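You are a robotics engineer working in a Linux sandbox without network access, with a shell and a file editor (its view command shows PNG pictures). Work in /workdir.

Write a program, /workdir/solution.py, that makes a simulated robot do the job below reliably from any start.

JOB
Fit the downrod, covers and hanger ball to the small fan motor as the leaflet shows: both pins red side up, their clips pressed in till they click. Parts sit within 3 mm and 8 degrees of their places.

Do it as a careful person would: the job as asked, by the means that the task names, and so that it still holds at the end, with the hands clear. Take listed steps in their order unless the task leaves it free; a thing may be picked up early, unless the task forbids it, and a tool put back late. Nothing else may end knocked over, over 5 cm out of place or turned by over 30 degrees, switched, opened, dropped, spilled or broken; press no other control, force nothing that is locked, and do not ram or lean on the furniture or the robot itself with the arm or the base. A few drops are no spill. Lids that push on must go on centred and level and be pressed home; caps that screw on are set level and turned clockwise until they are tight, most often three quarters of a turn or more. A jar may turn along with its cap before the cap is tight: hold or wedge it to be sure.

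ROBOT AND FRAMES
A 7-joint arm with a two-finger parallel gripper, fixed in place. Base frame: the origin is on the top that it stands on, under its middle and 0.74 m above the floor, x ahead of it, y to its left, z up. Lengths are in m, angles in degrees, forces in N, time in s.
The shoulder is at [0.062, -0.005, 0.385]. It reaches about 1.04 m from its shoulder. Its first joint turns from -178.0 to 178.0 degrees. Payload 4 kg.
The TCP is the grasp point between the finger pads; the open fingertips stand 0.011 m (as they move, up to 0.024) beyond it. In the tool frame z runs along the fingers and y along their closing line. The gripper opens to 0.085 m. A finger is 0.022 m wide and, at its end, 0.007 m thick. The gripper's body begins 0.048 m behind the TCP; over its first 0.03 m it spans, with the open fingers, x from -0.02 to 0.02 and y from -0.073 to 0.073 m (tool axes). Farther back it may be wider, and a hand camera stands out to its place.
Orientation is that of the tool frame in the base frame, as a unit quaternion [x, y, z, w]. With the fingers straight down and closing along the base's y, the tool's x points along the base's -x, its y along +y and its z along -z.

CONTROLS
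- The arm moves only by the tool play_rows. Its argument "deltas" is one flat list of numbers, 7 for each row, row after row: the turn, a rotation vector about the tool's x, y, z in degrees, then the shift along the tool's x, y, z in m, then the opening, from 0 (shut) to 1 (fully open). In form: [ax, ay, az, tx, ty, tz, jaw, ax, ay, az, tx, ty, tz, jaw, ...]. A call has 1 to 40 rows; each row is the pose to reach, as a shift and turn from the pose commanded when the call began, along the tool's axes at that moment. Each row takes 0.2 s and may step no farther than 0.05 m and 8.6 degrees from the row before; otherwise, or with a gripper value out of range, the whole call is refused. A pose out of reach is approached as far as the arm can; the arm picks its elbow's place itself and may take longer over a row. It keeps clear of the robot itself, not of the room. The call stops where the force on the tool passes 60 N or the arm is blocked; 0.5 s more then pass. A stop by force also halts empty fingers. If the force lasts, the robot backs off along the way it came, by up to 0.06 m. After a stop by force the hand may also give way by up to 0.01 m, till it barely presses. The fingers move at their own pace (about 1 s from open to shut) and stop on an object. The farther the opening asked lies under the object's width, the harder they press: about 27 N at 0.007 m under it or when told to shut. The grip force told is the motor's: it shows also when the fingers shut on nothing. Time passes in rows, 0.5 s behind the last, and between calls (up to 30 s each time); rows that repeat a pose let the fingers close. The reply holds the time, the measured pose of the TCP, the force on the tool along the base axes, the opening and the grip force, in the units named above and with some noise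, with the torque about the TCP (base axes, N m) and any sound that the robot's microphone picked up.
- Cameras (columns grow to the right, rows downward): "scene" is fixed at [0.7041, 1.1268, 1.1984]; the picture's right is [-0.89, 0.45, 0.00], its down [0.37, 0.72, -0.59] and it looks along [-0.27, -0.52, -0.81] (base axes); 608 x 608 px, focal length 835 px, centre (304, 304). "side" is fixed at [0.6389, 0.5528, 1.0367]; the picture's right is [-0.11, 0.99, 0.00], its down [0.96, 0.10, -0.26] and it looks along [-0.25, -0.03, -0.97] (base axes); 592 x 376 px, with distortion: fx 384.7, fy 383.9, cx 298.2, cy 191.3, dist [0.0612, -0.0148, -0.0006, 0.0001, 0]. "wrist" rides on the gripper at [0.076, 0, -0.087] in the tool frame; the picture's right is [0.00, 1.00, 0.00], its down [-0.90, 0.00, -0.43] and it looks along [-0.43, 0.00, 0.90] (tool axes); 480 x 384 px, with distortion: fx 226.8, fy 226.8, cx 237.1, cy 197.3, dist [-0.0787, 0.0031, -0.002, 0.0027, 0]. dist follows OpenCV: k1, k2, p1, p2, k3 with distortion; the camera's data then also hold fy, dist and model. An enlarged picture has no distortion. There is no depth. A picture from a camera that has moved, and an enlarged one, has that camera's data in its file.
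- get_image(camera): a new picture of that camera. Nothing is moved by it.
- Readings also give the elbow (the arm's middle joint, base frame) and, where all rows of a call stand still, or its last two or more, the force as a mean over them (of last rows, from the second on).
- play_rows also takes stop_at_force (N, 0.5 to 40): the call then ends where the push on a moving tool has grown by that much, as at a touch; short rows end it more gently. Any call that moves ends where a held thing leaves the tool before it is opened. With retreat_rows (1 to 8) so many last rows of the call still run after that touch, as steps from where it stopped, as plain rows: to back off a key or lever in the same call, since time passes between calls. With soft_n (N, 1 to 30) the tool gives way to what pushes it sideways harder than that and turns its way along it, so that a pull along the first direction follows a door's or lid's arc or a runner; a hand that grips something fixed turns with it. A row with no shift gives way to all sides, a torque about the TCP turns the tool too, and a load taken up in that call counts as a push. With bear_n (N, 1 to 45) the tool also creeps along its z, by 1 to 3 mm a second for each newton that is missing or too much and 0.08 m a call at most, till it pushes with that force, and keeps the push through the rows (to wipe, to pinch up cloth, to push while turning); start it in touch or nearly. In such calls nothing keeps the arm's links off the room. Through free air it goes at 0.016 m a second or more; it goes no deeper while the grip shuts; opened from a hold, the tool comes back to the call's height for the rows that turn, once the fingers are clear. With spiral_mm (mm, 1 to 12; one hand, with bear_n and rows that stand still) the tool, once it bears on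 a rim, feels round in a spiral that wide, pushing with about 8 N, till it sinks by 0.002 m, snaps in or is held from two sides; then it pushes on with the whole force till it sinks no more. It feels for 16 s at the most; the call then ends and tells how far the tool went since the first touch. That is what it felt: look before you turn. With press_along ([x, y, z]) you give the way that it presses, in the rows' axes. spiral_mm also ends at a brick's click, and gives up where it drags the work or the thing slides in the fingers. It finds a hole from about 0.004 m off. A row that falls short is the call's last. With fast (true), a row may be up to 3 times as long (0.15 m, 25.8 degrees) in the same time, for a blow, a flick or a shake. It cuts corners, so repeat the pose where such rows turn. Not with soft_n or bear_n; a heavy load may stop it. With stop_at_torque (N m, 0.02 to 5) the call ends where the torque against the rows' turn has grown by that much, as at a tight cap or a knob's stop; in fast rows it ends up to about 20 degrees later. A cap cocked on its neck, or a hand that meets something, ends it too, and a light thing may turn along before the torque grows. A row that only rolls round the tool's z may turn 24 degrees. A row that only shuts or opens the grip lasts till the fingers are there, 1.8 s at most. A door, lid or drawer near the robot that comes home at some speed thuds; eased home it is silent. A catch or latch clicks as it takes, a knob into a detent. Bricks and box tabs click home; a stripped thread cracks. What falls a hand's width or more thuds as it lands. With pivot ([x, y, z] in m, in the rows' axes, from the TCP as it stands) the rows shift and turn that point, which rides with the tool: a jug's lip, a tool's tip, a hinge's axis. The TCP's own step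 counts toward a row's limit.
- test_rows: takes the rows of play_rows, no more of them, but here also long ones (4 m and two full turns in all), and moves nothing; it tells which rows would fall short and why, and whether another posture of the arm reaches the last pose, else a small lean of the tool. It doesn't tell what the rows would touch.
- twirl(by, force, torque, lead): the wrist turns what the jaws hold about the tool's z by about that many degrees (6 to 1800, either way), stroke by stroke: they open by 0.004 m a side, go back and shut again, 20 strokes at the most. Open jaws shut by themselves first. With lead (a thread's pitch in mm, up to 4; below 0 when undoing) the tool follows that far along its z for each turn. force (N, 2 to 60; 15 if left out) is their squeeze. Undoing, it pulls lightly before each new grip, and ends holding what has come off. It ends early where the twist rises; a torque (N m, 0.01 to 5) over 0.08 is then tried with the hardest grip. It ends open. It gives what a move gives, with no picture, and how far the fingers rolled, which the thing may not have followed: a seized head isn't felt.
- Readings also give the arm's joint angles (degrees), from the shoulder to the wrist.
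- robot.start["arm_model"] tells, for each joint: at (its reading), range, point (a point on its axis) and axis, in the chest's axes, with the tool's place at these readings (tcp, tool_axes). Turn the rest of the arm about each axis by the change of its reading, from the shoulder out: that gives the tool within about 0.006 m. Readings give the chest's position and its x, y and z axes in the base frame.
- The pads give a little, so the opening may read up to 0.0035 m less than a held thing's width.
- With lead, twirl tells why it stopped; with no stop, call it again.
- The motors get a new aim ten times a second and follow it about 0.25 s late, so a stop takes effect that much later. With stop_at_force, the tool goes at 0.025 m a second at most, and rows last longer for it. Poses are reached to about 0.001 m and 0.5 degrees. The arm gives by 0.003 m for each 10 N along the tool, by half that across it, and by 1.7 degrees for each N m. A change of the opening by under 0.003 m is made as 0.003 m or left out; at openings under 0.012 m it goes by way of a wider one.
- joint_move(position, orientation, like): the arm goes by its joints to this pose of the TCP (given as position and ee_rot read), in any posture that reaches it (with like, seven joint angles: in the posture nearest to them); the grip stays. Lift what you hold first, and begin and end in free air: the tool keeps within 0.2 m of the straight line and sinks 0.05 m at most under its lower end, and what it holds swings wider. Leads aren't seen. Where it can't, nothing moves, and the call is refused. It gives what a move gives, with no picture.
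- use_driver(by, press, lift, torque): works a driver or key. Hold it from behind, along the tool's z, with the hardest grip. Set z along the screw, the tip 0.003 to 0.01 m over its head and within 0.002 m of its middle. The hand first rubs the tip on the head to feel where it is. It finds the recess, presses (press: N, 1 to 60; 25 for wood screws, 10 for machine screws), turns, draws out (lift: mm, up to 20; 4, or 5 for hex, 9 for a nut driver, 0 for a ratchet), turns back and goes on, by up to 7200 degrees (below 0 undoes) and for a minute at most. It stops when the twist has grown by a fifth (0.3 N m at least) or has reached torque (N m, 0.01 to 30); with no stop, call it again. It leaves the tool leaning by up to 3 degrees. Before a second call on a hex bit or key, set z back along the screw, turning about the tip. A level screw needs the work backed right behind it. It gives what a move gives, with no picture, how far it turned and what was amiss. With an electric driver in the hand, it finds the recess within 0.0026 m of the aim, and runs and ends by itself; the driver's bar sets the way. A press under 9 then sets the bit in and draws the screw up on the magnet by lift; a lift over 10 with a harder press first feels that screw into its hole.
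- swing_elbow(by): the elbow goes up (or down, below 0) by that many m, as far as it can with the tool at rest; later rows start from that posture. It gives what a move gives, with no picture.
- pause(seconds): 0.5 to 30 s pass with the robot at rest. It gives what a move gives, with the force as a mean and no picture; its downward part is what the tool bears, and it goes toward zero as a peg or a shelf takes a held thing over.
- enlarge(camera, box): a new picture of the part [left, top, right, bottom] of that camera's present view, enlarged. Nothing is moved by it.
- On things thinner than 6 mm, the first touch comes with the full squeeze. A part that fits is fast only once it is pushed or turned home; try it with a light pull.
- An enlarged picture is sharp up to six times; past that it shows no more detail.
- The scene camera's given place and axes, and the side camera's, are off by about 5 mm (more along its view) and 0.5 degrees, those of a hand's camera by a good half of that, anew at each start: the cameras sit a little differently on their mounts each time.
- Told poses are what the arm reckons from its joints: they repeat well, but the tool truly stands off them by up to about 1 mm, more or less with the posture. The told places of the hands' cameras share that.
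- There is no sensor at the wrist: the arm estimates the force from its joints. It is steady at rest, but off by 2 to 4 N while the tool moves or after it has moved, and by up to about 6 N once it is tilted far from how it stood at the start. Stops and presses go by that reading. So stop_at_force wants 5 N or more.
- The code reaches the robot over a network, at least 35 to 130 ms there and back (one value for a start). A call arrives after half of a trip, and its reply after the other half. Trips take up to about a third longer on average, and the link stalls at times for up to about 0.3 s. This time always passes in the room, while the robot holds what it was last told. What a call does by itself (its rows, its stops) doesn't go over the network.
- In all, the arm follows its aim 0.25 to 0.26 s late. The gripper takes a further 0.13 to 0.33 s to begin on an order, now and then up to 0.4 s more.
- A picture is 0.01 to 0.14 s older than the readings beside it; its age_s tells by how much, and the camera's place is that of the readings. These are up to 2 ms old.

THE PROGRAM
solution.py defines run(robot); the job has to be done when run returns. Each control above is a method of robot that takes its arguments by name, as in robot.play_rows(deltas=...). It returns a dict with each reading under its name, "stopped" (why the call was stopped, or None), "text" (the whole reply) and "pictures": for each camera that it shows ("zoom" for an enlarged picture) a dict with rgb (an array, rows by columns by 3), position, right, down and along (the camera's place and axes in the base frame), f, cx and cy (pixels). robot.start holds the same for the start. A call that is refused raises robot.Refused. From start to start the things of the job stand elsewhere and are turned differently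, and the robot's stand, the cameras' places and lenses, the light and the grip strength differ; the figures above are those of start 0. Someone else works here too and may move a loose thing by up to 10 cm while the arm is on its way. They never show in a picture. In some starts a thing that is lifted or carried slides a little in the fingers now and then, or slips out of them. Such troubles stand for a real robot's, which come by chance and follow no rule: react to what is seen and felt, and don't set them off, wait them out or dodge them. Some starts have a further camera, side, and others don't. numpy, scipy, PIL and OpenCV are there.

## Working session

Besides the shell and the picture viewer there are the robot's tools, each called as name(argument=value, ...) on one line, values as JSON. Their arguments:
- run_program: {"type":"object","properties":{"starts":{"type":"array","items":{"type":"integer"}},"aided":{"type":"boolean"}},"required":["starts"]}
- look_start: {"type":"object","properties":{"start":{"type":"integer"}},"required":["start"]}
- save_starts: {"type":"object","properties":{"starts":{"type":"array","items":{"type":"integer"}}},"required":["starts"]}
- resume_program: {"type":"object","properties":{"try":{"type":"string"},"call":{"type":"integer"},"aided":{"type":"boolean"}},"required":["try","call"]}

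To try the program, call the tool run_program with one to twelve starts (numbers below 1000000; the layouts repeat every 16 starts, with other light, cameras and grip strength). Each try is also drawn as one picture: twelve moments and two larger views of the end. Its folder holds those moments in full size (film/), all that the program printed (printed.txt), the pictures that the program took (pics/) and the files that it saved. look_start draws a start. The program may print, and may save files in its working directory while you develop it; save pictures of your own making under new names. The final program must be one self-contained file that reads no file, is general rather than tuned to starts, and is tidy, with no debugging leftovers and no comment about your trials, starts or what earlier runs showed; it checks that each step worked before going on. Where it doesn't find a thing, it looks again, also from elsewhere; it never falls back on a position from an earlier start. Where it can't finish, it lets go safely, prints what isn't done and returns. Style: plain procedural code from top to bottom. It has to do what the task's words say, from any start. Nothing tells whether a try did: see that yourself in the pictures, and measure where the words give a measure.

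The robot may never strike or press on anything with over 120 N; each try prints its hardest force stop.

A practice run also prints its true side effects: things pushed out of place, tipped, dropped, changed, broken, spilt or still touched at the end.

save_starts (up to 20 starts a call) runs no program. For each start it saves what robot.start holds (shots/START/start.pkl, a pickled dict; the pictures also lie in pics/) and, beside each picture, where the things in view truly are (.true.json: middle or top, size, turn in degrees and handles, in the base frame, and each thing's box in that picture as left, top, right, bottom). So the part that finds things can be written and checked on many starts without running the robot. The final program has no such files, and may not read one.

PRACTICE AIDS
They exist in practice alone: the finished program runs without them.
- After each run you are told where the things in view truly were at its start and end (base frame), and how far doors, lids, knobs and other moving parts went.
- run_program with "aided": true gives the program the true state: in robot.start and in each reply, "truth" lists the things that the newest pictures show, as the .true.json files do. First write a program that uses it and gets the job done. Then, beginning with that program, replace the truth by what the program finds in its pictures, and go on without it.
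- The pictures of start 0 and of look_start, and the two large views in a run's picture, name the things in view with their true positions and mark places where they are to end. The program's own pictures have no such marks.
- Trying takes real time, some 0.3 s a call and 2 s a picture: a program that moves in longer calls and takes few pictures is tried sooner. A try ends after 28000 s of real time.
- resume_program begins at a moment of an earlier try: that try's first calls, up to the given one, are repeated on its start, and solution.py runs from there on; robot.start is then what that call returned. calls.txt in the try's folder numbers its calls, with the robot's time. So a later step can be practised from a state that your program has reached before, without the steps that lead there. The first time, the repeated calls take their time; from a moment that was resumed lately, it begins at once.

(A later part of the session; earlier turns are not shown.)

```bash
cd /workdir && cat src/c_vision.py
```

```text
# ---------------------------------------------------------------- fitting outlines to pictures

def doubt(body, spread, axes=np.eye(4)):
    """Takes the body's pose as known but for this spread along and about the axes, which are given in its own frame."""
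    R, p = axes[:3, :3], axes[:3, 3]
    motions = np.block([[R, np.radians(np.cross(p, R.T)).T], [np.zeros((3, 3)), R]]) * spread
    body.update(prior=body["T"].copy(), trust=inverse(motions @ motions.T))
    if body["shape"] and body["shape"].get("plain"):
        body["trust"][5, 5] += 100   # nothing shows how it is turned about its axis
    return body


def estimate(T, spread, shape=None, held=False):
    """A pose that fitting may improve. That of a held thing is given in the tool frame."""
    return doubt(dict(T=T.copy(), shape=shape, held=held), spread)


def rely_on(body, slack):
    """Takes the last fit as what is known of the pose from now on, with some slack."""
    body.update(prior=body["T"].copy(), trust=inverse(body["scatter"] + np.diag(np.square(slack))))


def camera_pose(picture):
    T = shift(1000 * np.asarray(picture["position"]))
    axes = np.column_stack([picture["right"], picture["down"], picture["along"]])
    T[:3, :3] = Rotation.from_matrix(axes).as_matrix()
    return T


def make_view(picture, camera):
    """An undistorted picture with all that is needed to project into it."""
    f, cx, cy = picture["f"], picture["cx"] - 0.5, picture["cy"] - 0.5
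    rgb = np.ascontiguousarray(picture["rgb"], np.uint8)
    if picture.get("dist") is not None:
        lens = np.array([[f, 0, cx], [0, picture.get("fy", f), cy], [0, 0, 1]])
        rgb = cv2.undistort(rgb, lens, np.asarray(picture["dist"], float), None,
                            np.array([[f, 0, cx], [0, f, cy], [0, 0, 1]]))
    soft = cv2.GaussianBlur(np.sqrt(rgb.astype(np.float32) + 8), (0, 0), 0.8)
    gx, gy = (cv2.Scharr(soft, -1, i, 1 - i) / 32 for i in (1, 0))
    told = camera_pose(picture)
    return dict(camera=camera, rgb=rgb, gx=gx, gy=gy, f=f, centre=np.array([cx, cy]), told=told,
                grain=max(0.03, 2.5 * float(np.percentile(np.linalg.norm(gx, axis=2), 40))),
                lens=rig["lens"][camera], drift=estimate(rig["drift"], [0.7] * 3 + [0.1] * 3), links=links(rig["joints"], 14),
                tool=told @ inverse(rig["mount"]) if camera == "wrist" else rig["tool"].copy(), width=rig["width"])


def true_tool(view):
    """Where the tool stood; the drift is what the arm's own reckoning is off by."""
    return view["tool"] @ view["drift"]["T"]


def eye_pose(view):
    return (true_tool(view) @ rig["mount"] if view["camera"] == "wrist" else view["told"]) @ view["lens"]["T"]


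def project(view, points):
    local = carry(inverse(eye_pose(view)), points)
    return view["f"] * local[..., :2] / np.maximum(local[..., 2:], 1.0) + view["centre"]


def on_plane(view, pixels, height):
    """Where the rays through these pixels meet a level plane."""
    eye = eye_pose(view)
    flat = (np.asarray(pixels, float) - view["centre"]) / view["f"]
    rays = flat @ eye[:3, :2].T + eye[:3, 2]
    return eye[:3, 3] + rays * (height - eye[2, 3]) / np.minimum(rays[..., 2:], -1e-3)


def in_picture(view, pixels, border=2):
    rows, columns = view["rgb"].shape[:2]
    return np.all((pixels >= border) & (pixels <= np.array([columns, rows]) - 1 - border), axis=-1)


def sample(image, pixels):
    """Bilinear samples at a two-dimensional array of pixels."""
    return cv2.remap(image, pixels.astype(np.float32), None, cv2.INTER_LINEAR)


def placed(body, view):
    return true_tool(view) @ body["T"] if body["held"] else body["T"]


def hidden(points, eye, shape, T):
    """Which points a shape standing at T hides from the eye."""
    back = inverse(T)
    points = carry(back, points)
    sight = carry(back, eye) - points
    rays = unit(sight)
    middle, radius = shape["bound"]
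    nearest = np.sum((middle - points) * rays, axis=1)
    half = np.sqrt(np.maximum(radius ** 2 + nearest ** 2 - np.sum((middle - points) ** 2, axis=1), 0))
    first, last = np.maximum(nearest - half, 0.5), np.minimum(nearest + half, np.linalg.norm(sight, axis=1) - 25)
    meets = np.flatnonzero((half > 0) & (last > first))
    steps = first[meets, None] + (last - first)[meets, None] * np.linspace(0, 1, 70) ** 1.3
    covered = np.zeros(len(points), bool)
    covered[meets] = shape["solid"](points[meets, None] + steps[..., None] * rays[meets, None]).any(axis=1)
    return covered


def in_sight(view, points, bodies):
    """The indices of the points that lie in the picture and that neither the robot nor these bodies hide."""
    eye = eye_pose(view)[:3, 3]
    seen = np.flatnonzero(in_picture(view, project(view, points)))
    if view["camera"] == "scene":
        off_ray = np.cross(unit(points[seen] - eye)[:, None], view["links"] - eye)
        nearer = np.linalg.norm(view["links"] - eye, axis=1) < np.linalg.norm(points[seen] - eye, axis=1)[:, None]
        seen = seen[~np.any(nearer & (np.linalg.norm(off_ray, axis=2) < 50), axis=1)]
    for shape, pose in [(b["shape"], placed(b, view)) for b in bodies] + [(hand_shape(view["width"]), true_tool(view))]:
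        seen = seen[~hidden(points[seen], eye, shape, pose)]
    return seen


def outline(view, body, others=()):
    """Points and tangents, in the body's frame, of the edges that the view should show."""
    T = placed(body, view)
    points, tangents = edges_from(body["shape"], carry(inverse(T), eye_pose(view)[:3, 3]))
    seen = in_sight(view, carry(T, points), [body] + [other for other in others if other is not body])
    return points[seen], tangents[seen]


def pixels_and_normals(view, body, points, tangents):
    T = placed(body, view)
    pixels = project(view, carry(T, points))
    along = unit(project(view, carry(T, points + 0.1 * tangents)) - pixels)
    return pixels, along[:, ::-1] * [1, -1]


def pixels_per_mm(view, body):
    return view["f"] / np.linalg.norm(carry(placed(body, view), body["shape"]["bound"][0]) - eye_pose(view)[:3, 3])


def sides(view, body):
    """How many pixels beside the outline its edges lie: a wire has two."""
    half = WIRE / 2 * pixels_per_mm(view, body)
    return (-half, half) if "wire" in body["shape"] else (0.0,)


def edge_strength(view, pixels, normals, offsets):
    """Contrast across the outline, at these offsets along each normal, in units of the picture's grain."""
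    total = 0
    for aside in (-1.2, 0, 1.2):
        spots = (pixels + aside * normals[:, ::-1] * [-1, 1])[:, None] + offsets[:, None] * normals[:, None]
        total = total + sample(view["gx"], spots) * normals[:, :1, None] + sample(view["gy"], spots) * normals[:, 1:, None]
    return np.linalg.norm(total, axis=2) / (3 * view["grain"])


def nearest_edges(view, body, pixels, normals, reach):
    """For each outline point the offset of the likeliest edge within reach, and how clear it is (0 to 1)."""
    offsets, halves = np.arange(-np.ceil(reach) - 1, np.ceil(reach) + 2), sides(view, body)
    strength = np.prod([edge_strength(view, pixels, normals, offsets + h) for h in halves], axis=0) ** (1 / len(halves))
    before, here, after = strength[:, :-2], strength[:, 1:-1], strength[:, 2:]
    clear = np.where((here >= before) & (here > after), here ** 2 / (here ** 2 + 2.5), 0)
    best = np.argmax(clear * here ** 0.3 * np.exp(-(offsets[1:-1] / reach) ** 2), axis=1)
    a, b, c, clear = (v[np.arange(len(best)), best] for v in (before, here, after, clear))
    return offsets[1:-1][best] + np.clip((c - a) / np.maximum(4 * b - 2 * a - 2 * c, 1e-6), -0.5, 0.5), clear


def support(view, body, others=(), reach=1.6):
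    """The share of the body's outline in sight that lies on edges of the picture, and the share that is in sight."""
    points, tangents = outline(view, body, others)
    if len(points) < 12:
        return 0.0, 0.0
    offsets, clear = nearest_edges(view, body, *pixels_and_normals(view, body, points, tangents), reach)
    return float(np.mean(clear * (np.abs(offsets) <= reach))), min(1.0, len(points) / len(body["shape"]["lines"]))


def edge_maps(view):
    """For twelve directions, how clearly an edge crosses each near every pixel."""
    if "maps" not in view:
        xx, xy, yy = (np.sum(view[a] * view[b], axis=2) for a, b in (("gx", "gx"), ("gx", "gy"), ("gy", "gy")))
        energy = xx + yy
        sharp = energy / (energy + 0.6 * cv2.dilate(energy, np.ones((3, 3))) + 5 * view["grain"] ** 2) / (energy + 1e-9)
        view["maps"] = []
        for a in np.arange(12) * np.pi / 12:
            c, s = float(np.cos(a)), float(np.sin(a))
            along = c * c * xx + 2 * c * s * xy + s * s * yy
            response = 1.6 * sharp * along * (along / (energy + 1e-9)) ** 4
            view["maps"].append(cv2.GaussianBlur(cv2.dilate(response, np.ones((2, 2))), (0, 0), 1.0))
    return view["maps"]


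def colour_maps(view):
    """How well every pixel matches each of the parts' colours."""
    if "colours" not in view:
        r, g, b = np.moveaxis(cv2.GaussianBlur(view["rgb"].astype(np.float32) + 4, (0, 0), 0.8), -1, 0)

        def between(value, none, full):
            return np.clip((value - none) / (full - none), 0, 1)

        grey = between(g / b, 1.48, 1.34) * between(r / g, 0.8, 0.9) * between(r / g, 1.25, 1.15)
        black = between(g, 150, 105) * between(g - r, 12, 6) * between(r - b, 40, 25)
        view["colours"] = dict(grey=grey, other=1 - grey, white=grey * between(g, 60, 110), black=black,
                               red=between(r / g, 1.25, 1.7) * between(g / b, 2.0, 1.6),
                               brass=between(g / b, 1.6, 2.1) * between(r / g, 0.95, 1.05))
    return view["colours"]


def patches(part, T, eye):
    """The colours and points by which a part standing at T is known from the eye."""
    sight = unit(carry(inverse(T), eye))
    return [(colour, carry(T, points)) for colour, points, facing in PAINT[part] if facing is None or sight @ facing > 0.3]


def slide(maps, pixels, reach):
    """The mean of each map at its pixel, for every shift of the pixels by up to reach."""
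    side = 2 * reach + 1
    total = np.zeros((side, side), np.float32)
    for image, (u, v) in zip(maps, (np.floor(pixels + 1).astype(int) - reach).tolist()):
        window = image[max(v, 0):max(v + side, 0), max(u, 0):max(u + side, 0)]
        if window.size:
            total[max(-v, 0):max(-v, 0) + window.shape[0], max(-u, 0):max(-u, 0) + window.shape[1]] += window
    return total / max(len(pixels), 1)


def shift_scores(view, pixels, normals, reach):
    """How well an outline lies on the edges when shifted by each step up to reach pixels."""
    directions = np.round(np.arctan2(normals[:, 1], normals[:, 0]) / np.pi * 12).astype(int) % 12
    return slide([edge_maps(view)[k] for k in directions], pixels, reach)


def best_shift(view, body, pixels, normals, reach):
    reach = int(np.ceil(reach))
    score = sum(shift_scores(view, pixels + half * normals, normals, reach) for half in sides(view, body))
    steps = np.arange(-reach, reach + 1) / reach
    row, column = np.unravel_index(np.argmax(score * (1 - 0.1 * (steps ** 2 + steps[:, None] ** 2))), score.shape)
    return np.array([column - reach, row - reach], float)


def solve(matches, unknowns, tolerance):
    """Moves the unknown poses so that the matched outline points fall on their edges."""
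    where = {id(u): slice(6 * i, 6 * i + 6) for i, u in enumerate(unknowns)}
    for _ in range(3):
        errors = [inverse(u["prior"]) @ u["T"] for u in unknowns]
        H = block_diag(*[u["trust"] for u in unknowns])
        g = H @ np.concatenate([np.r_[E[:3, 3], turn_vector(E)] for E in errors])
        for view, body, points, normals, targets, clear in matches:
            T = inverse(eye_pose(view)) @ placed(body, view)
            local = carry(T, points)
            flat = local[:, :2] / local[:, 2:]
            miss = np.sum((view["f"] * flat + view["centre"] - targets) * normals, axis=1)
            pull = view["f"] / local[:, 2:] * np.c_[normals, -np.sum(flat * normals, axis=1)]
            J = np.zeros((len(points), len(g)))
            to_tool = inverse(true_tool(view)) @ eye_pose(view)
            drifts = int(body["held"]) - int(view["camera"] == "wrist")
            for u, way, at in ((body, pull @ T[:3, :3], points), (view["lens"], -pull, local),
                               (view["drift"], drifts * pull @ to_tool[:3, :3].T, carry(to_tool, local))):
                if id(u) in where:
                    J[:, where[id(u)]] = np.c_[way, np.radians(np.cross(at, way))]
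            noise = 0.3 ** 2 + (0.1 * pixels_per_mm(view, body)) ** 2
            weight = clear / (1 + (miss / tolerance) ** 2) ** 2 * 16 / (len(points) + 40) / noise
            H += J.T @ (J * weight[:, None])
            g += J.T @ (miss * weight)
        scatter = inverse(H)
        step = -scatter @ g
        for u in unknowns:
            part = where[id(u)]
            u.update(T=u["T"] @ shift(step[part][:3]) @ turn(step[part][3:]), scatter=scatter[part, part])


def fit(pairs, unknowns, search=0.0, others=(), reaches=(9, 6, 4, 2.5, 2)):
    """Fits the unknowns to pairs of a view and a body, after a coarse search over so many mm.

    Returns each pair's support and share in sight."""
    for step, reach in enumerate(([None] if search else []) + list(reaches)):
        if step % 2 == 0 or search and step == 1:
            outlines = [(view, body, *outline(view, body, others)) for view, body in pairs]
        matches = []
        for view, body, points, tangents in outlines:
            if len(points) >= 12:
                pixels, normals = pixels_and_normals(view, body, points, tangents)
                if reach is None:
                    jump, clear = best_shift(view, body, pixels, normals, search * pixels_per_mm(view, body)), 0.5
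                else:
                    offsets, clear = nearest_edges(view, body, pixels, normals, reach)
                    jump = offsets[:, None] * normals
                matches.append((view, body, points, normals, pixels + jump, clear))
        solve(matches, unknowns, 0.7 * (reach or 1e3))
    return np.array([support(view, body, others) for view, body in pairs])
```

```bash
cd /workdir && cat src/d_arm.py
```

```text
# ---------------------------------------------------------------- the arm's postures and clearance

def chain(joints):
    """The tool's pose, and each joint's point and axis, at these joint angles."""
    arm, T = rig["arm"], np.eye(4)
    points, axes = [], []
    for point, axis, change in zip(arm["points"], arm["axes"], joints - arm["at"]):
        points.append(carry(T, point))
        axes.append(T[:3, :3] @ axis)
        step = turn(axis, change)
        step[:3, 3] = point - step[:3, :3] @ point
        T = T @ step
    return T @ arm["tool"], np.array(points), np.array(axes)


def beyond_range(joints, margin):
    low, high = rig["arm"]["range"].T
    return joints - np.clip(joints, low + margin, high - margin)


def settle(goal, joints, limits=1.0):
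    """Joint angles near the given ones that reach the goal, elbow up and off the joints' ends; None if there are none."""
    for _ in range(40):
        T, points, axes = chain(joints)
        miss = np.r_[T[:3, 3] - goal[:3, 3], 5 * turn_vector(T @ inverse(goal))]
        over = beyond_range(joints, np.array([25, 3, 25, 6, 25, 10, 25]))
        J = np.vstack([np.radians(np.cross(axes, T[:3, 3] - points)).T, 5 * axes.T,
                       0.02 * np.eye(7)[2], 0.1 * limits * np.diag(over != 0), 0.03 * np.eye(7)])
        step = np.linalg.lstsq(J, -np.r_[miss, 0.02 * joints[2], 0.1 * limits * over, np.zeros(7)], rcond=None)[0]
        joints = joints + step * min(1.0, 20 / (np.abs(step).max() + 1e-9))
        if np.abs(step).max() < 0.3:
            break
    return joints if np.linalg.norm(miss) < 4 and not (limits and beyond_range(joints, 2.5).any()) else None


def stretch(T):
    """How far the wrist is from the shoulder with the tool at T."""
    return float(np.linalg.norm(carry(T, rig["arm"]["wrist"]) - rig["arm"]["points"][1]))


def in_reach(T, spare=6.0):
    return 0.37 * rig["arm"]["span"] < stretch(T) < rig["arm"]["span"] - spare


def postures(goal, near):
    """The postures that reach the goal, the easiest first."""
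    if not in_reach(goal, 2.0):
        return []
    outward = heading(carry(goal, rig["arm"]["wrist"]) - rig["arm"]["points"][0])
    plain = settle(goal, np.array([outward, 40, 0, 80, 5, 50, wrapped(heading(goal[:3, 0]) - outward)]), limits=0)
    if plain is None:
        return []
    found = []
    for seed in (wrapped(plain), wrapped(plain * [1, 1, 1, 1, 1, -1, 1] + [0, 0, 0, 0, 180, 0, 180])):
        others = [seed - 360 * np.sign(seed[k]) * np.eye(7)[k] for k in (4, 6) if abs(seed[k]) > 150]
        found += [q for q in (settle(goal, s) for s in [seed] + others) if q is not None and arm_clearance(q) > 0]
    return sorted(found, key=lambda q: 2 * abs(q[2]) + 0.4 * abs(q[4]) + 0.6 * np.abs(q - near).max())


def kit():
    return things["motor"]["T"]


def room_clearance(points):
    """How far points of the kit frame are from the leaflet, the wiring boxes beside the board and the wall."""
    x, y, z = points.T
    leaflet = np.max([np.abs(x) - 265, z - 270, 0.87 * (140 - y) + 0.5 * z], axis=0)
    return np.min([leaflet, np.max([405 - x, 40 - y, z - 45], axis=0), 470 - y], axis=0)


def clearance(points, without=()):
    """The least distance from these points to what stands on the table."""
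    if "motor" not in things:
        return float(points[:, 2].min() - 240)
    least = min(room_clearance(carry(inverse(kit()), points)).min(), STAND["distance"](points).min())
    if "table" not in without:
        least = min(least, points[:, 2].min())
    for name, thing in things.items():
        if name not in without and not thing["held"] and not thing.get("lost"):
            middle, radius = thing["shape"]["bound"]
            near = points[np.linalg.norm(points - carry(thing["T"], middle), axis=1) < radius + max(least, 0)]
            if len(near):
                least = min(least, thing["shape"]["distance"](carry(inverse(thing["T"]), near)).min())
    return float(least)


def links(joints, count):
    """Points along the middle of the upper arm, the forearm and the wrist."""
    T, points, _ = chain(joints)
    corners = [points[1], points[3], points[5], carry(T, [0, 0, -180])]
    return np.vstack([np.linspace(a, b, count) for a, b in zip(corners, corners[1:])])


def arm_clearance(joints):
    return clearance(links(joints, 6)) - 50


def hand_points(width):
    """Points all over the hand and what it holds, in the tool frame."""
    load = [carry(t["T"], t["shape"]["skin"]) for t in things.values() if t["held"]]
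    return np.vstack([hand_shape(width)["skin"]] + load)


# ---------------------------------------------------------------- moving

def take_reading(reply):
    T = shift(1000 * np.asarray(reply["position"]))
    T[:3, :3] = Rotation.from_quat(reply["ee_rot"]).as_matrix()
    rig.update(tool=T, width=1000 * reply["width"], joints=np.array(reply["joint angles"], float),
               force=np.array(reply["force"], float), still=False)
    rig["heard"] = rig.get("heard", "") + str(reply.get("heard") or "")
    return reply


def set_up(robot):
    start, model = robot.start, robot.start["arm_model"]
    things.clear()
    rig.clear()
    take_reading(start)
    chest = shift(1000 * np.asarray(start["chest position"]))
    chest[:3, :3] = np.transpose(start["chest axes"])
    tool = shift(1000 * np.asarray(model["tcp"]))
    tool[:3, :3] = Rotation.from_matrix(np.transpose(model["tool_axes"])).as_matrix()
    tool = chest @ tool
    points = carry(chest, 1000 * np.asarray(model["point"]))
    rig["arm"] = dict(points=points, axes=unit(np.asarray(model["axis"]) @ chest[:3, :3].T), tool=tool,
                      at=np.array(model["at"]), range=np.array(model["range"], float), wrist=carry(inverse(tool), points[5]),
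                      span=np.linalg.norm(points[3] - points[1]) + np.linalg.norm(points[5] - points[3]))
    rig["arm"]["range"][1, 0] = -6.0   # farther back the upper arm comes near the pole
    rig.update(robot=robot, aim=tool.copy(), opening=FULL_OPENING, drift=np.eye(4), still=True,
               cameras=start["pictures"], mount=inverse(tool) @ camera_pose(start["pictures"]["wrist"]),
               lens=dict(wrist=estimate(np.eye(4), [3, 3, 4, 0.3, 0.3, 0.3]),
                         scene=estimate(np.eye(4), [5, 5, 10, 0.5, 0.5, 0.5])))


def held():
    return next((name for name, thing in things.items() if thing["held"]), None)


def check_grip(reply):
    """Notices when the held part is no longer between the fingers."""
    name = held()
    if name and ("left the tool" in str(reply["stopped"]) or rig["width"] < max(0.5, things[name]["gripped"] - 4)):
        things[name].update(T=rig["tool"] @ things[name]["T"], held=False, lost=True)
        raise Trouble(f"the {name} slipped out of the fingers")


def steps_through(poses, pace):
    """Steps of pace mm that lead from the first pose straight through the others."""
    steps = []
    for last, goal in zip(poses, poses[1:]):
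        D = inverse(last) @ goal
        count = int(max(np.linalg.norm(D[:3, 3]) / pace, np.linalg.norm(turn_vector(D)) / min(7.0, 2 * pace))) + 1
        steps += [last @ shift(D[:3, 3] * k / count) @ turn(turn_vector(D), k / count) for k in range(1, count + 1)]
    return steps


def rows_of(poses):
    offsets = [inverse(rig["aim"]) @ T for T in poses]
    return [float(v) for D in offsets for v in (*turn_vector(D), *D[:3, 3] / 1000, rig["opening"] / FULL_OPENING)]


def glide(*goals, pace=25.0, dwell=0, **how):
    """Moves in straight lines through the goals. Returns why the move stopped early, or None."""
    steps = steps_through([rig["aim"], *goals], pace) + [goals[-1]] * dwell
    for first in range(0, len(steps), 40):
        poses = steps[first:first + 40]
        reply = take_reading(rig["robot"].play_rows(deltas=rows_of(poses), **how))
        distance, angle = apart(rig["tool"], poses[-1])
        stopped = reply["stopped"] or ("it fell short" if distance > 20 or angle > 6 else None)
        rig["aim"] = (rig["tool"] if stopped or "bear_n" in how else poses[-1]).copy()
        check_grip(reply)
        if stopped:
            return stopped
    return None


def set_jaws(opening):
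    """Orders an opening for the empty hand and waits for the fingers."""
    before, rig["opening"] = rig["width"], opening
    if abs(before - opening) > 1:
        glide(rig["aim"])
    for _ in range(3):
        if opening > before + 2 and abs(rig["width"] - opening) > 1.5:
            glide(rig["aim"], dwell=2)


def raised(T, height):
    """T lifted by so much, and drawn in or pushed out as far as the arm's reach asks."""
    T = shift(0, 0, height) @ T
    outward = unit((carry(T, rig["arm"]["wrist"]) - rig["arm"]["points"][1]) * [1, 1, 0])
    for _ in range(20 if height else 0):
        if not in_reach(T):
            T = shift(outward * (5 if stretch(T) < 0.6 * rig["arm"]["span"] else -5)) @ T
    return T


def joint_path(first, last, step):
    return np.linspace(first, last, int(np.abs(last - first).max() / step) + 4)


def swing_is_clear(first, last, points):
    """Whether turning all joints evenly from one posture to the other keeps clear and near the straight line."""
    path = joint_path(first, last, 3)
    poses = [chain(q)[0] for q in path]
    track = np.array([T[:3, 3] for T in poses])
    line = np.linspace(track[0], track[-1], 20)
    if np.linalg.norm(track[:, None] - line, axis=2).min(axis=1).max() > 170:
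        return False
    if track[:, 2].min() < min(track[0, 2], track[-1, 2]) - 40:
        return False
    if np.ptp(track[:, :2], axis=0).max() > 80 and min(carry(T, points)[:, 2].min() for T in poses) < OVER_LOOSE_PARTS:
        return False
    for T, q in zip(poses, path):
        from_ends = min(sum(apart(T, end)) for end in (poses[0], poses[-1]))
        if clearance(carry(T, points)) < min(18, 8 + from_ends / 5) or arm_clearance(q) < 0:
            return False
    return True


def climb(T, joints, level, points):
    """Poses from T up to this level, the hand getting more upright if it has to, and the last posture; None if barred."""
    height = level - T[2, 3]
    if height <= 0:
        return [T], joints
    room, erect = min(3.0, clearance(carry(T, points)) - 0.5), turn_vector(aligning(T[:3, 2], -Z))
    for share in (0, 0.4, 0.8):
        poses = [T, raised(T, min(40.0, 0.4 * height)), raised(turned_about(T, T[:3, 3], turn(erect, share)), height)]
        end = settle_near(poses[-1], joints)
        if end is not None and not beyond_range(end, 2).any() and all(
                clearance(carry(step, points)) > room for step in steps_through(poses, 15)):
            return poses, end
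    return None


def routes(goal):
    """Ways to the goal: the poses to rise through, the postures to swing through and the poses to come down through."""
    points, climbs = hand_points(rig["width"]), {}
    for hops, end, level in product((1, 2, 3), postures(goal, rig["joints"]), (0, *range(130, 431, 30))):
        for T, joints in (rig["aim"], rig["joints"]), (goal, end):
            if (level, *joints) not in climbs:
                climbs[level, *joints] = climb(T, joints, level, points)
        up, down = climbs[level, *rig["joints"]], climbs[level, *end]
        if up and down:
            stops = np.linspace(up[1], down[1], hops + 1)
            if all(swing_is_clear(p, q, points) for p, q in zip(stops, stops[1:])):
                yield up[0][1:], [(chain(q)[0], q) for q in stops[1:-1]] + [(down[0][-1], down[1])], down[0][-2::-1]


def settle_near(goal, joints):
    """The posture in which a short straight move from these joint angles ends."""
    for _ in range(12):
        T, points, axes = chain(joints)
        miss = np.r_[T[:3, 3] - goal[:3, 3], 5 * turn_vector(T @ inverse(goal))]
        J = np.vstack([np.radians(np.cross(axes, T[:3, 3] - points)).T, 5 * axes.T, 0.3 * np.eye(7)])
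        step = np.linalg.lstsq(J, -np.r_[miss, np.zeros(7)], rcond=None)[0]
        joints = joints + step * min(1.0, 12 / (np.abs(step).max() + 1e-9))
    return joints if np.linalg.norm(miss) < 5 else None


def swing(T, joints):
    """Turns the joints to this pose and posture, or follows that path by rows. Returns whether the arm could."""
    robot = rig["robot"]
    try:
        reply = take_reading(robot.joint_move(position=(T[:3, 3] / 1000).tolist(), like=joints.tolist(),
                                              orientation=Rotation.from_matrix(T[:3, :3]).as_quat().tolist()))
        rig["aim"] = T.copy() if apart(rig["tool"], T)[0] < 5 else rig["tool"].copy()
        check_grip(reply)
        stopped = reply["stopped"]
    except robot.Refused:
        poses = [chain(q)[0] for q in joint_path(rig["joints"], joints, 12)[1:-1]] + [T]
        if "fall short" in robot.test_rows(deltas=rows_of(poses))["text"]:
            return False
        stopped = glide(*poses)
    rig["drift"] = np.eye(4)
    if stopped:
        raise Trouble("the arm was stopped on its way")
    return True


def travel(goal):
    """Goes to the goal over everything that stands on the table."""
    for _ in range(4):
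        start = rig["aim"]
        for up, hops, down in islice(routes(goal), 8):
            if up:
                glide(*up)
            if all(swing(T, joints) for T, joints in hops):
                if down:
                    glide(*down)
                if apart(goal, rig["tool"])[0] < 6:
                    return
            if rig["aim"] is not start:
                break
        else:
            break
    raise Trouble("the arm found no clear way")


# ---------------------------------------------------------------- taking pictures

def come_to_rest():
    if not rig["still"]:
        check_grip(take_reading(rig["robot"].pause(seconds=0.6)))
        rig["still"] = True


def snapshot(camera):
    come_to_rest()
    return make_view(rig["robot"].get_image(camera=camera)["pictures"][camera], camera)


def enlargement(camera, box):
    come_to_rest()
    return rig["robot"].enlarge(camera=camera, box=[int(v) for v in np.round(box)])["pictures"]["zoom"]


def close_up(camera, point, size):
    """An enlarged view that takes in about size mm around a point."""
    come_to_rest()
    whole = rig["cameras"][camera]
    told = rig["tool"] @ rig["mount"] if camera == "wrist" else camera_pose(whole)
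    local = carry(inverse(told @ rig["lens"][camera]["T"]), point)
    flat = np.clip(local[:2] / max(local[2], 1.0), -1.3, 1.3)
    bend = whole["dist"][0] if whole.get("dist") is not None else 0.0
    frame = np.array(whole["rgb"].shape[1::-1], float)
    half = frame / 2 * np.clip(size * whole["f"] / max(local[2], 1.0) / frame[1], 1 / 6, 0.9)
    middle = np.clip(whole["f"] * flat * (1 + bend * flat @ flat) + [whole["cx"], whole["cy"]], half, frame - half)
    view = make_view(enlargement(camera, np.r_[middle - half, middle + half]), camera)
    if camera == "wrist":
        rig["tool"] = view["tool"].copy()
    return view


def mosaic():
    """One sharp view of all that the wrist camera sees beyond the fingers, put together from four enlargements."""
    frame = np.tile(rig["cameras"]["wrist"]["rgb"].shape[1::-1], 2)
    pictures = [enlargement("wrist", frame * [u, v, u + 0.37, v + 0.37]) for u in (0.15, 0.48) for v in (0, 0.33)]
    f = pictures[0]["f"]
    starts = np.array([(-p["cx"] * f / p["f"], -p["cy"] * f / p["f"]) for p in pictures])
    ends = starts + [frame[:2] * f / p["f"] for p in pictures]
    corner = np.sort(starts, axis=0)[1]
    size = tuple((np.sort(ends, axis=0)[-2] - corner).astype(int).tolist())
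    total, weights = 0.0, 0.0
    for picture, start in zip(pictures, starts):
        k, rgb = f / picture["f"], np.ascontiguousarray(picture["rgb"])
        into = np.c_[k * np.eye(2), start - corner + (k - 1) / 2]
        ramps = [np.minimum(np.arange(n), np.arange(n)[::-1]).clip(0, 25) ** 2 + 1.0 for n in rgb.shape[:2]]
        weight = cv2.warpAffine(np.outer(*ramps).astype(np.float32), into, size)[..., None] + 1e-6
        total = total + weight * cv2.warpAffine(rgb, into, size, borderMode=cv2.BORDER_REPLICATE)
        weights = weights + weight
    return make_view(dict(pictures[0], rgb=total / weights + 0.5, cx=-corner[0], cy=-corner[1]), "wrist")


def looking_at(point, azimuth, lean, distance):
    """The tool's pose that puts the point in the middle of the wrist picture."""
    return shift(point) @ hand_turn(azimuth, lean) @ shift(-carry(rig["mount"], [0, 0, distance]))


def can_stand(T, room, width=None, without=()):
    points = carry(T, hand_points(rig["width"] if width is None else width))
    return in_reach(T) and clearance(points, without) > room and bool(postures(T, rig["joints"]))


def look_from(point, azimuth, lean, distance):
    """Brings the wrist camera to look at the point, as nearly from the given side as the arm and the room allow."""
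    options = [(abs(a) / 3 + abs(b) + c / 3, a, b, c) for a in range(-180, 180, 15)
               for b in range(-50, 41, 10) for c in (0, 30, 70, 120, 180) if abs(lean + b) <= 56]
    for _, a, b, c in sorted(options):
        T = looking_at(point, azimuth + a, lean + b, distance + c)
        if can_stand(T, 22):
            return travel(T)
    raise Trouble("the camera can't be brought there")
```

```bash
cd /workdir && cat src/e_plan.py src/f_kit.py src/g_find.py
```

```text
# ---------------------------------------------------------------- choosing grips

def kind(name):
    return name.split()[-1]


def grip(rotation, point, across, depth, width, opening, cost=0.0, skew=0.0):
    """A way to hold a part: the point, in the part's frame, lies so far across the pads and so deep between them.

    With a skew the hand comes down rolled about the part's x, and the part rolls into line as the jaws shut."""
    T = shift(point) @ rotation @ shift(-across, 0, depth - fingertip(width))
    return dict(T=T, onto=turned_about(T, point, turn(X, skew)), point=np.array(point, float),
                width=width, opening=opening, cost=cost)


def pin_grips():
    """By two faces of the head, the pads ending flush with it; or by the shank, from the side of the tip."""
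    ways = []
    for roll, side in product((0, 90, 180, 270), (1, -1)):
        for lean, depth, skew in product((-35, -25, -12, 0, 10, 18, 25, 35, 50), (3, 1.5, 0, -1.5, -3), (0, -14, 14, -26, 26)):
            flush = 11 - (5 - depth * np.sin(np.radians(lean))) / np.cos(np.radians(lean))
            ways.append(grip(turn(X, roll) @ hand_turn(90 - 90 * side, side * lean), (5.5, 0, 0), -side * flush * (lean >= 0),
                             depth, 14 if roll % 180 else 12, 24, abs(lean) / 4 - 4 * depth + 3 * abs(skew), skew))
        for lean, low in product((-35, -45, -55), (-2.5, -1.5)):
            ways.append(grip(turn(X, roll) @ hand_turn(90 - 90 * side, side * lean), (-21, 0, low), -11 * side, 0, 6, 20, 60 + low))
    return ways


def clip_grips():
    """By the faces of the loop, with a corner of the pads, from the side to which it bulges."""
    ways = []
    for side, lean, y, z in product((1, -1), (0, 12, 25, 32, 40), (-6, -2, 1, 2.5, 3.5, 4.5, 5.5), (27, 29, 31, 33)):
        way = grip(hand_turn(90 * side, side * lean), (0, y, z), -11 * side, 0, WIRE, 13)
        across, _, along = carry(inverse(way["T"]), SHAPES["clip"]["lines"][:, :3]).T
        ways.append(dict(way, cost=40 - np.sum((np.abs(across) < 11) & (along < fingertip(WIRE)))))
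    return ways


def grips(part):
    """The ways to hold a part, the best first."""
    around, steep = range(0, 360, 15), (-55, -45, -35, 35)
    if part == "rod":
        ways = [grip(hand_turn(a, lean), (0, 0, 136), 0, 12, 21.3, 40, abs(lean) + abs(wrapped(a, 180)) / 3)
                for a in around for lean in (0, -12, -24)]
        ways += [grip(hand_turn(a, lean), (0, 0, 136), 0, 0, 21.3, 40, 90) for a in around for lean in steep]
    elif part == "ball":
        ways = [grip(hand_turn(a, lean), (0, 0, 41), 0, 11, 32, 50, abs(lean)) for a in around for lean in (0, -12, -24)]
        ways += [grip(hand_turn(a, lean), (0, 0, 39), 0, 6, 32, 50, 40 + abs(lean)) for a in around for lean in steep]
    elif part == "cover":
        ways = [grip(hand_turn(a, lean), (0, 0, 74.5), -4, 8, 36, 56, abs(lean + 42)) for a in around for lean in (-42, -50)]
    elif part == "ring":
        ways = [grip(hand_turn(a, lean), (0, 0, 2), -10.5, 0.5, 58, 76, abs(lean + 44)) for a in around for lean in (-44, -52)]
    elif part == "canopy":
        ways = [grip(turn(Z, a) @ turn(Y, 16) @ hand_turn(side, lean), carry(turn(Z, a), (56.5, 0, 45)), 0, 7, 3.8, 20, abs(lean))
                for a in around for side in (90, 270) for lean in (0, -15)]
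    elif part == "clip":
        ways = clip_grips()
    else:
        ways = pin_grips()
    return sorted(ways, key=lambda way: way["cost"])


def rests(part):
    """How a part may be laid down to take it anew: first as it is needed, then in a way that leads to that."""
    if part == "pin":
        return [shift(0, 0, 6.95) @ turn(Y, -7.4), shift(0, 0, 11) @ turn(Y, 90)]
    return [np.eye(4)]


def hand_room(T, width, without):
    return clearance(carry(T, hand_shape(width)["skin"]), without)


def points_down(T):
    return T[2, 2] < -0.45


def awkwardness(T):
    found = postures(T, rig["joints"])
    return min((abs(q[2]) + 0.15 * abs(q[4]) + 0.15 * abs(q[6]) + 2 * max(0, 25 - q[3]) for q in found), default=np.inf)


def cost_of_taking(name, way, T, margin=0.0):
    """How awkward it is for the open hand to come down on the part at T; infinite if it can't."""
    clear = (points_down(T) and in_reach(T, 6 + 3 * margin) and in_reach(shift(0, 0, 45) @ T, 6 + 3 * margin)
             and min(hand_room(T, w, [name]) for w in (way["width"], way["opening"])) > 1.0 + margin
             and hand_room(T, way["opening"], [name, "board"]) > 2.5 + margin
             and all(hand_room(shift(0, 0, h) @ T, way["opening"], [name]) > 4 + margin for h in (15, 30, 50, 80, 120, 170)))
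    return way["cost"] + max(awkwardness(T), awkwardness(shift(0, 0, 45) @ T)) if clear else np.inf


def cheapest(options, cost, tries):
    """The first few options whose cost is finite, as pairs of cost and option, the cheapest first."""
    rated = ((c, option) for option in options if np.isfinite(c := cost(option)))
    return sorted(islice(rated, tries), key=lambda pair: pair[0])


def cost_of_fitting(name, way, goal, known):
    """How awkward it is to bring the part through the goal's poses with this grip; infinite if it can't be done."""
    extra, poses = goal
    tools = [pose @ way["T"] for pose in poses]
    key = tuple(np.round(tools[0].ravel(), 2))
    if key not in known:
        clear = all(points_down(T) and in_reach(T) and hand_room(T, way["width"], [name]) > 0.3 for T in tools)
        known[key] = max(awkwardness(T) for T in tools) if clear else np.inf
    return extra + known[key]


def free_spots(name):
    """Open places on the board, in easy reach, the roomiest first."""
    spots = []
    for x, y in product(range(-320, 321, 20), range(-140, 81, 20)):
        spot = carry(kit(), [x, y, BOARD_TOP])
        room = clearance(spot[None] + [0, 0, 12], [name, "board", "table"])
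        far = np.linalg.norm((spot - rig["arm"]["points"][0])[:2]) / rig["arm"]["span"]
        if room > things[name]["shape"]["bound"][1] + 8:
            way_there = np.linalg.norm(spot - things[name]["T"][:3, 3])
            spots.append((min(room, 90) - 300 * max(0, abs(far - 0.72) - 0.1) - 0.05 * way_there, spot))
    apart_spots = []
    for _, spot in sorted(spots, key=lambda pair: -pair[0]):
        if all(np.linalg.norm(spot - other) > 55 for other in apart_spots):
            apart_spots.append(spot)
    return apart_spots


def clears_floor(rest, way):
    T = rest @ way["T"]
    return points_down(T) and carry(T, hand_shape(way["width"])["skin"])[:, 2].min() > 1.0


def plan_taking(name, goals, relay=True):
    """A grip and the goal that it leads to; or, failing that, a grip and a place to lay the part down first.

    A goal is a cost and a list of poses. Returns None if there is no plan."""
    pose, shape, ways, known = things[name]["T"], things[name]["shape"], grips(kind(name)), {}

    def best_goal(way):
        if "goal" not in way:
            way["goal"] = min(((cost_of_fitting(name, way, goal, known), goal[1]) for goal in goals), key=lambda pair: pair[0])
        return way["goal"]

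    def taking(at, rest, tries):
        """The grips that can take the part at a pose and then fit it or, given a rest, lay it down so."""
        def cost(way):
            if not points_down(at @ way["onto"]) or rest is not None and not clears_floor(rest, way):
                return np.inf
            onward = best_goal(way)[0] if rest is None else 0.0
            return onward + cost_of_taking(name, way, at @ way["onto"]) if np.isfinite(onward) else np.inf
        return cheapest(ways, cost, tries)

    for _, way in taking(pose, None, 24):
        return way, best_goal(way)[1], None
    if not relay or not any(np.isfinite(best_goal(way)[0]) for way in ways):
        return None
    lying = rests(kind(name)) + [shift(0, 0, -carry(pose, shape["skin"])[:, 2].min()) @ pose]
    for rest, next_rest in zip(lying, [None] + lying):
        firsts = taking(pose, rest, 40)
        for spot in free_spots(name)[:8] if firsts else []:
            plans = []
            for yaw in range(0, 360, 20):
                place = turn(Z, yaw) @ rest
                place = shift(spot - carry(place, shape["bound"][0]) * [1, 1, 0]) @ place
                for cost, (first, way) in cheapest(firsts, lambda f: cost_of_taking(name, f[1], place @ f[1]["T"]), 1):
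                    plans += [(first + cost + onward, way, place) for onward, _ in taking(place, next_rest, 1)]
            if plans:
                _, way, place = min(plans, key=lambda plan: plan[0])
                return way, None, place
    return None


# ---------------------------------------------------------------- finding the kit

def kit_from_colour(views):
    """The pose at which the green board, with the motor standing on it, best matches the views."""
    pitch, axis = 6.0, np.arange(-1250.0, 1251.0, 6.0)
    x, y = np.meshgrid(axis, axis)
    layers = []
    for height in (BOARD_TOP, 45.0):
        green = np.zeros(x.shape, np.float32)
        for view in views:
            pixels = project(view, np.dstack([x, y, np.full(x.shape, height)]))
            r, g, b = np.moveaxis(sample(view["rgb"], pixels).astype(np.float32) + 3, -1, 0)
            green += np.where((g > 1.12 * r) & (g > 1.18 * b), 1.0, -0.3) * in_picture(view, pixels) * (r + g + b > 15)
        layers.append(np.clip(green, -0.3, 1))
    u, v = np.meshgrid(*[np.arange(-75, 76) * pitch] * 2)
    motor = cv2.filter2D(layers[1], -1, -2 * (np.hypot(u, v) < 98).astype(np.float32))
    best = (-np.inf, None)
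    for yaw in range(0, 360, 3):
        outside = SHAPES["board"]["distance"](carry(turn(Z, -yaw), np.dstack([u, v, np.full(u.shape, BOARD_TOP)])))
        pattern = np.where(outside <= 0, np.hypot(u, v) > 150, -1.5 * (outside < 40)).astype(np.float32)
        _, score, _, (column, row) = cv2.minMaxLoc(cv2.filter2D(layers[0], -1, pattern) + motor)
        if score > best[0]:
            best = score, shift(axis[column], axis[row], 0) @ turn(Z, yaw)
    return best[1]


def place_kit(T):
    for name in ("motor", "board", "holders"):
        things[name] = estimate(T, [4, 4, 0.3, 0.03, 0.03, 0.5], SHAPES[name])


def outward(point):
    """The azimuth that points away from the robot."""
    return heading(point - rig["arm"]["points"][0])


def over(x, y):
    """Brings the wrist camera high over a point of the kit frame, with the fingers out of the way."""
    point = carry(kit(), [x, y, BOARD_TOP])
    look_from(point - 115 * turn(Z, outward(point))[:3, 0], outward(point), -10, 460)
    return point


def find_kit():
    """Finds the board and the motor on it; where the guess is not borne out, looks from further places."""
    views = [snapshot("scene"), snapshot("wrist")]
    for azimuth in (0, 50, -50, 100, -100):
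        place_kit(kit_from_colour(views))
        board = doubt(things["board"], [30, 30, 0.3, 0.03, 0.03, 4])
        try:
            over(0, -30)
            views.append(snapshot("wrist"))
            found = fit([(views[-1], board)], [board, rig["lens"]["wrist"]], 40, [things["motor"]])[0, 0]
            if found > 0.5:
                return place_kit(board["T"])
        except Trouble:
            pass
        things.clear()
        travel(turn(Z, azimuth) @ shift(480, 0, 420) @ hand_turn(0, -20))
        views.append(snapshot("wrist"))
    raise Trouble("the kit was not found")


def calibrate():
    """Measures how both cameras really sit, on the coupling and on the fingers."""
    motor, board, lens = things["motor"], things["board"], rig["lens"]
    coupling, pairs = carry(kit(), [0, 0, 105]), []
    set_jaws(50)
    for azimuth in (-80, 0, 80):
        T = shift(coupling + [0, 0, 80]) @ hand_turn(outward(coupling) + azimuth)
        glide(T) if pairs else travel(T)
        pairs.append((close_up("wrist", coupling, 90), motor))
    unknowns = [motor, lens["wrist"]] + [view["drift"] for view, _ in pairs]
    fit(pairs, unknowns, 15)
    for opening in (50, 14):
        set_jaws(opening)
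        view = close_up("wrist", carry(rig["tool"], [6, 0, 0]), max(45, opening + 25))
        pairs.append((view, estimate(np.eye(4), [1] * 6, fingers_shape(view["width"]), held=True)))
    found = fit(pairs, unknowns, 2)
    if found[:, 0].min() < 0.6:
        raise Trouble("the motor's coupling was not recognised")
    place_kit(motor["T"])
    set_jaws(FULL_OPENING)


def calibrate_scene_camera():
    """Measures how the scene camera really stands, on the board and the coupling."""
    lens, motor = rig["lens"]["scene"], things["motor"]
    pairs = [(snapshot("scene"), things["board"])]
    fit(pairs, [lens], 30, [motor])
    pairs.append((close_up("scene", carry(kit(), [0, 0, 105]), 90), motor))
    fit(pairs, [lens], 8, [motor])
    rely_on(lens, [0.7, 0.7, 1.5, 0.02, 0.02, 0.1])
# ---------------------------------------------------------------- measuring parts

def tool_now():
    return rig["tool"] @ rig["drift"]


def pose_of(name):
    return tool_now() @ things[name]["T"] if things[name]["held"] else things[name]["T"]


def middle_of(name):
    return carry(pose_of(name), things[name]["shape"]["bound"][0])


def bystanders(but=None):
    """What may stand between a camera and a part."""
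    return [thing for name, thing in things.items() if name != but and not thing.get("lost")]


def both_cameras(point, size):
    wrist, scene = close_up("wrist", point, size), close_up("scene", point, size)
    scene["drift"] = wrist["drift"]
    return [wrist, scene]


def frame_size(shape):
    return 2.3 * shape["bound"][1] + 20


def doubt_resting(body, spread):
    """Doubts a pose along and about the base's axes through the middle of the part."""
    return doubt(body, spread, inverse(body["T"]) @ shift(carry(body["T"], body["shape"]["bound"][0])))


def agreement(found):
    """The share of an outline that lies on edges, over several views, each counted by how much of it it shows."""
    weights = np.minimum(found[:, 1], 0.3)
    return float(found[:, 0] @ weights / max(weights.sum(), 0.15))


def best_fit(views, bodies, unknowns, others, searches):
    """Fits the bodies to the views, with ever wider searches while one of them sits badly. Returns their agreements."""
    start, best = [u["T"] for u in unknowns], None
    for search in searches:
        for u, T in zip(unknowns, start):
            u["T"] = T
        found = fit([(view, body) for body in bodies for view in views], unknowns, search, others)
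        quality = [agreement(rows) for rows in found.reshape(len(bodies), len(views), 2)]
        if best is None or sum(quality) > sum(best[0]) + 0.03:
            best = quality, [(u["T"], u["scatter"]) for u in unknowns]
        if min(best[0]) > 0.75:
            break
    for u, (T, scatter) in zip(unknowns, best[1]):
        u.update(T=T, scatter=scatter)
    return best[0]


def observe(point, size, free, fixed=()):
    """Looks at a point and refits the free things, and the arm's drift by the fixed ones.

    Returns whether the first of the free things is borne out by the pictures; if not, nothing is changed."""
    views = both_cameras(point, size)
    unknowns = [things[name] for name in free] + [views[0]["drift"], rig["lens"]["scene"]]
    before = [u["T"] for u in unknowns]
    seen = best_fit(views, [things[name] for name in (*free, *fixed)], unknowns, bystanders(), (0, 4, 12))[0] > 0.55
    for u, T in zip(unknowns, before):
        u["T"] = u["T"] if seen else T
    rig["drift"] = views[0]["drift"]["T"]
    return seen


# ---------------------------------------------------------------- finding the parts

def attitudes(part):
    """How a part may rest on a level top, and by what it may be turned about the vertical."""
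    if part == "pin":
        return [shift(16, 0, 6.9) @ turn(Y, -6.5) @ turn(X, roll) for roll in (0, 90)], range(0, 360, 10)
    return [np.eye(4)], range(0, 180, 15) if part in ("ball", "clip") else (0,)


def scan(view, part, spots, reach):
    """Slides the part's outline over the picture, up to reach mm from each spot. Returns poses, the likeliest first."""
    shape, eye, found = SHAPES[part], eye_pose(view)[:3, 3], []
    rests, yaws = attitudes(part)
    for spot, rest, yaw in product(spots, rests, yaws):
        body = dict(T=shift(spot) @ turn(Z, yaw) @ rest, shape=shape, held=False)
        points, tangents = edges_from(shape, carry(inverse(body["T"]), eye))
        chosen = np.linspace(0, len(points) - 1, 130).astype(int)
        chosen = chosen[~hidden(carry(body["T"], points[chosen]), eye, shape, body["T"])]
        steps = int(reach * pixels_per_mm(view, body))
        scores = shift_scores(view, *pixels_and_normals(view, body, points[chosen], tangents[chosen]), steps)
        for colour, probes in patches(part, body["T"], eye):
            scores *= 0.4 + 0.6 * slide([colour_maps(view)[colour]] * len(probes), project(view, probes), steps)
        _, score, _, jump = cv2.minMaxLoc(scores)
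        middle = carry(body["T"], shape["bound"][0])
        found.append((score, shift(on_plane(view, project(view, middle) + jump - steps, middle[2]) - middle) @ body["T"]))
    return sorted(found, key=lambda pair: -pair[0])


def sweep(view, part):
    """Scans all of the board and the table round it that the view shows."""
    height = np.ptp(carry(attitudes(part)[0][0], SHAPES[part]["skin"])[:, 2])
    pitch = np.clip(2600 / height, 25, 130)
    spots = [(x, y, BOARD_TOP) for x in np.arange(-450, 450, pitch) + pitch / 2 for y in np.arange(-225, 165, pitch) + pitch / 2]
    spots = carry(kit(), spots)
    return scan(view, part, spots[in_picture(view, project(view, spots), -pitch / 3)], 0.6 * pitch)


def floor_gap(T, shape):
    """How far a part at T is above the board and the table."""
    x, y, z = carry(inverse(kit()) @ T, shape["skin"]).T
    return np.min(z - BOARD_TOP * (SHAPES["board"]["distance"](np.c_[x, y, 0 * z + 1]) < 0))


def variants(part, T, eye):
    """The ways in which a part seen at about T may lie, each with the spread of its tilt."""
    shape = SHAPES[part]
    middle = carry(T, shape["bound"][0])
    if part in ("rod", "clip") and T[2, 2] > 0.9:
        return [(T, 2.0)]
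    edge = np.abs(carry(inverse(kit()), middle)[:2] - SHAPES["board"]["bound"][0][:2]) - [360, 160]
    astride = abs(edge.max()) < shape["bound"][1]
    level = turn(Z, heading(T[:3, 0]))
    if part == "pin":
        turns = [level @ turn(Y, pitch) @ turn(X, roll)
                 for pitch in ((-6.5, -18, 6, 18) if astride else (-6.5,)) for roll in (0, 90, 180, 270)]
    else:
        turns = [turn(kit()[:3, 1 - np.argmax(edge)], tilt) @ level for tilt in ((0, 12, -12) if astride else (0,))]
    poses = []
    for R in turns:
        pose = shift(middle) @ R @ shift(-shape["bound"][0])
        for _ in range(2):
            pose = shift((middle - eye) * floor_gap(pose, shape) / (eye[2] - middle[2])) @ pose
        poses.append((pose, 6.0 if astride else 1.5))
    return poses


def tint(views, part, T, others):
    """How well the colours at a part's place match its own, in the views that show them."""
    matches = {}
    for view in views:
        for colour, probes in patches(part, T, eye_pose(view)[:3, 3]):
            probes = probes[in_sight(view, probes, others)]
            if len(probes):
                matches.setdefault(colour, []).append(sample(colour_maps(view)[colour], project(view, probes)[None]).mean())
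    return float(np.mean([np.mean(values) for values in matches.values()] or [1.0]))


def is_vacant(name, T):
    """Whether nothing else is known to be where this part would be."""
    return clearance(carry(T, SHAPES[kind(name)]["bound"][0])[None], [name, "board", "table", "holders"]) > 2


def recognise(name, T):
    """Looks closely at where a part may be and tries each way that it may lie there. Returns whether it is there."""
    part, shape = kind(name), SHAPES[kind(name)]
    views = both_cameras(carry(T, shape["bound"][0]), frame_size(shape))
    others, rated = bystanders(name), []
    for pose, tilt in variants(part, T, eye_pose(views[0])[:3, 3]):
        body = doubt_resting(dict(T=pose, shape=shape, held=False), [3, 3, 2, tilt, tilt, 8])
        views[0]["drift"]["T"] = rig["drift"]
        edges = best_fit(views, [body], [body, views[0]["drift"]], others, (0, 6))[0]
        rated.append((edges * (0.4 + 0.6 * tint(views, part, body["T"], others)), body))
    quality, body = max(rated, key=lambda pair: pair[0])
    if quality < (0.78 if part == "clip" else 0.55) or not is_vacant(name, body["T"]):
        return False
    things[name] = body
    return True


def in_holder(name):
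    """The pose that a part has in the kit's holder for it."""
    x, y = CLIP_BLOCKS[name == "upper clip"]
    return kit() @ (shift(*ROD_HOLDER, BOARD_TOP) @ turn(Z, 25) if name == "rod" else shift(x, y - 2.4, 13.7))


def search(names, near=()):
    """Looks down on the table from one place after another, first over the given points, till the parts are found."""
    missing = list(names)
    lookouts = [carry(inverse(kit()), point)[:2] for point in near]
    for x, y in lookouts + [(230, -50), (-230, -50), (0, -130), (330, -150), (-330, -150), (150, 60), (-150, 60)]:
        over(x, y)
        view, swept = mosaic(), {}
        for name in list(missing):
            part, tried = kind(name), []
            if part not in swept:
                swept[part] = [T for score, T in sweep(view, part) if score > 0.25]
            for T in ([in_holder(name)] if part in ("rod", "clip") else []) + swept[part]:
                middle = carry(T, SHAPES[part]["bound"][0])
                new = all(np.linalg.norm(middle - other) > 15 for other in tried)
                if len(tried) < 4 and new and is_vacant(name, T) and len(in_sight(view, middle[None], bystanders(name))):
                    tried.append(middle)
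                    if recognise(name, T):
                        missing.remove(name)
                        break
        if not missing:
            return
    raise Impasse("not found: " + ", ".join(missing))
```

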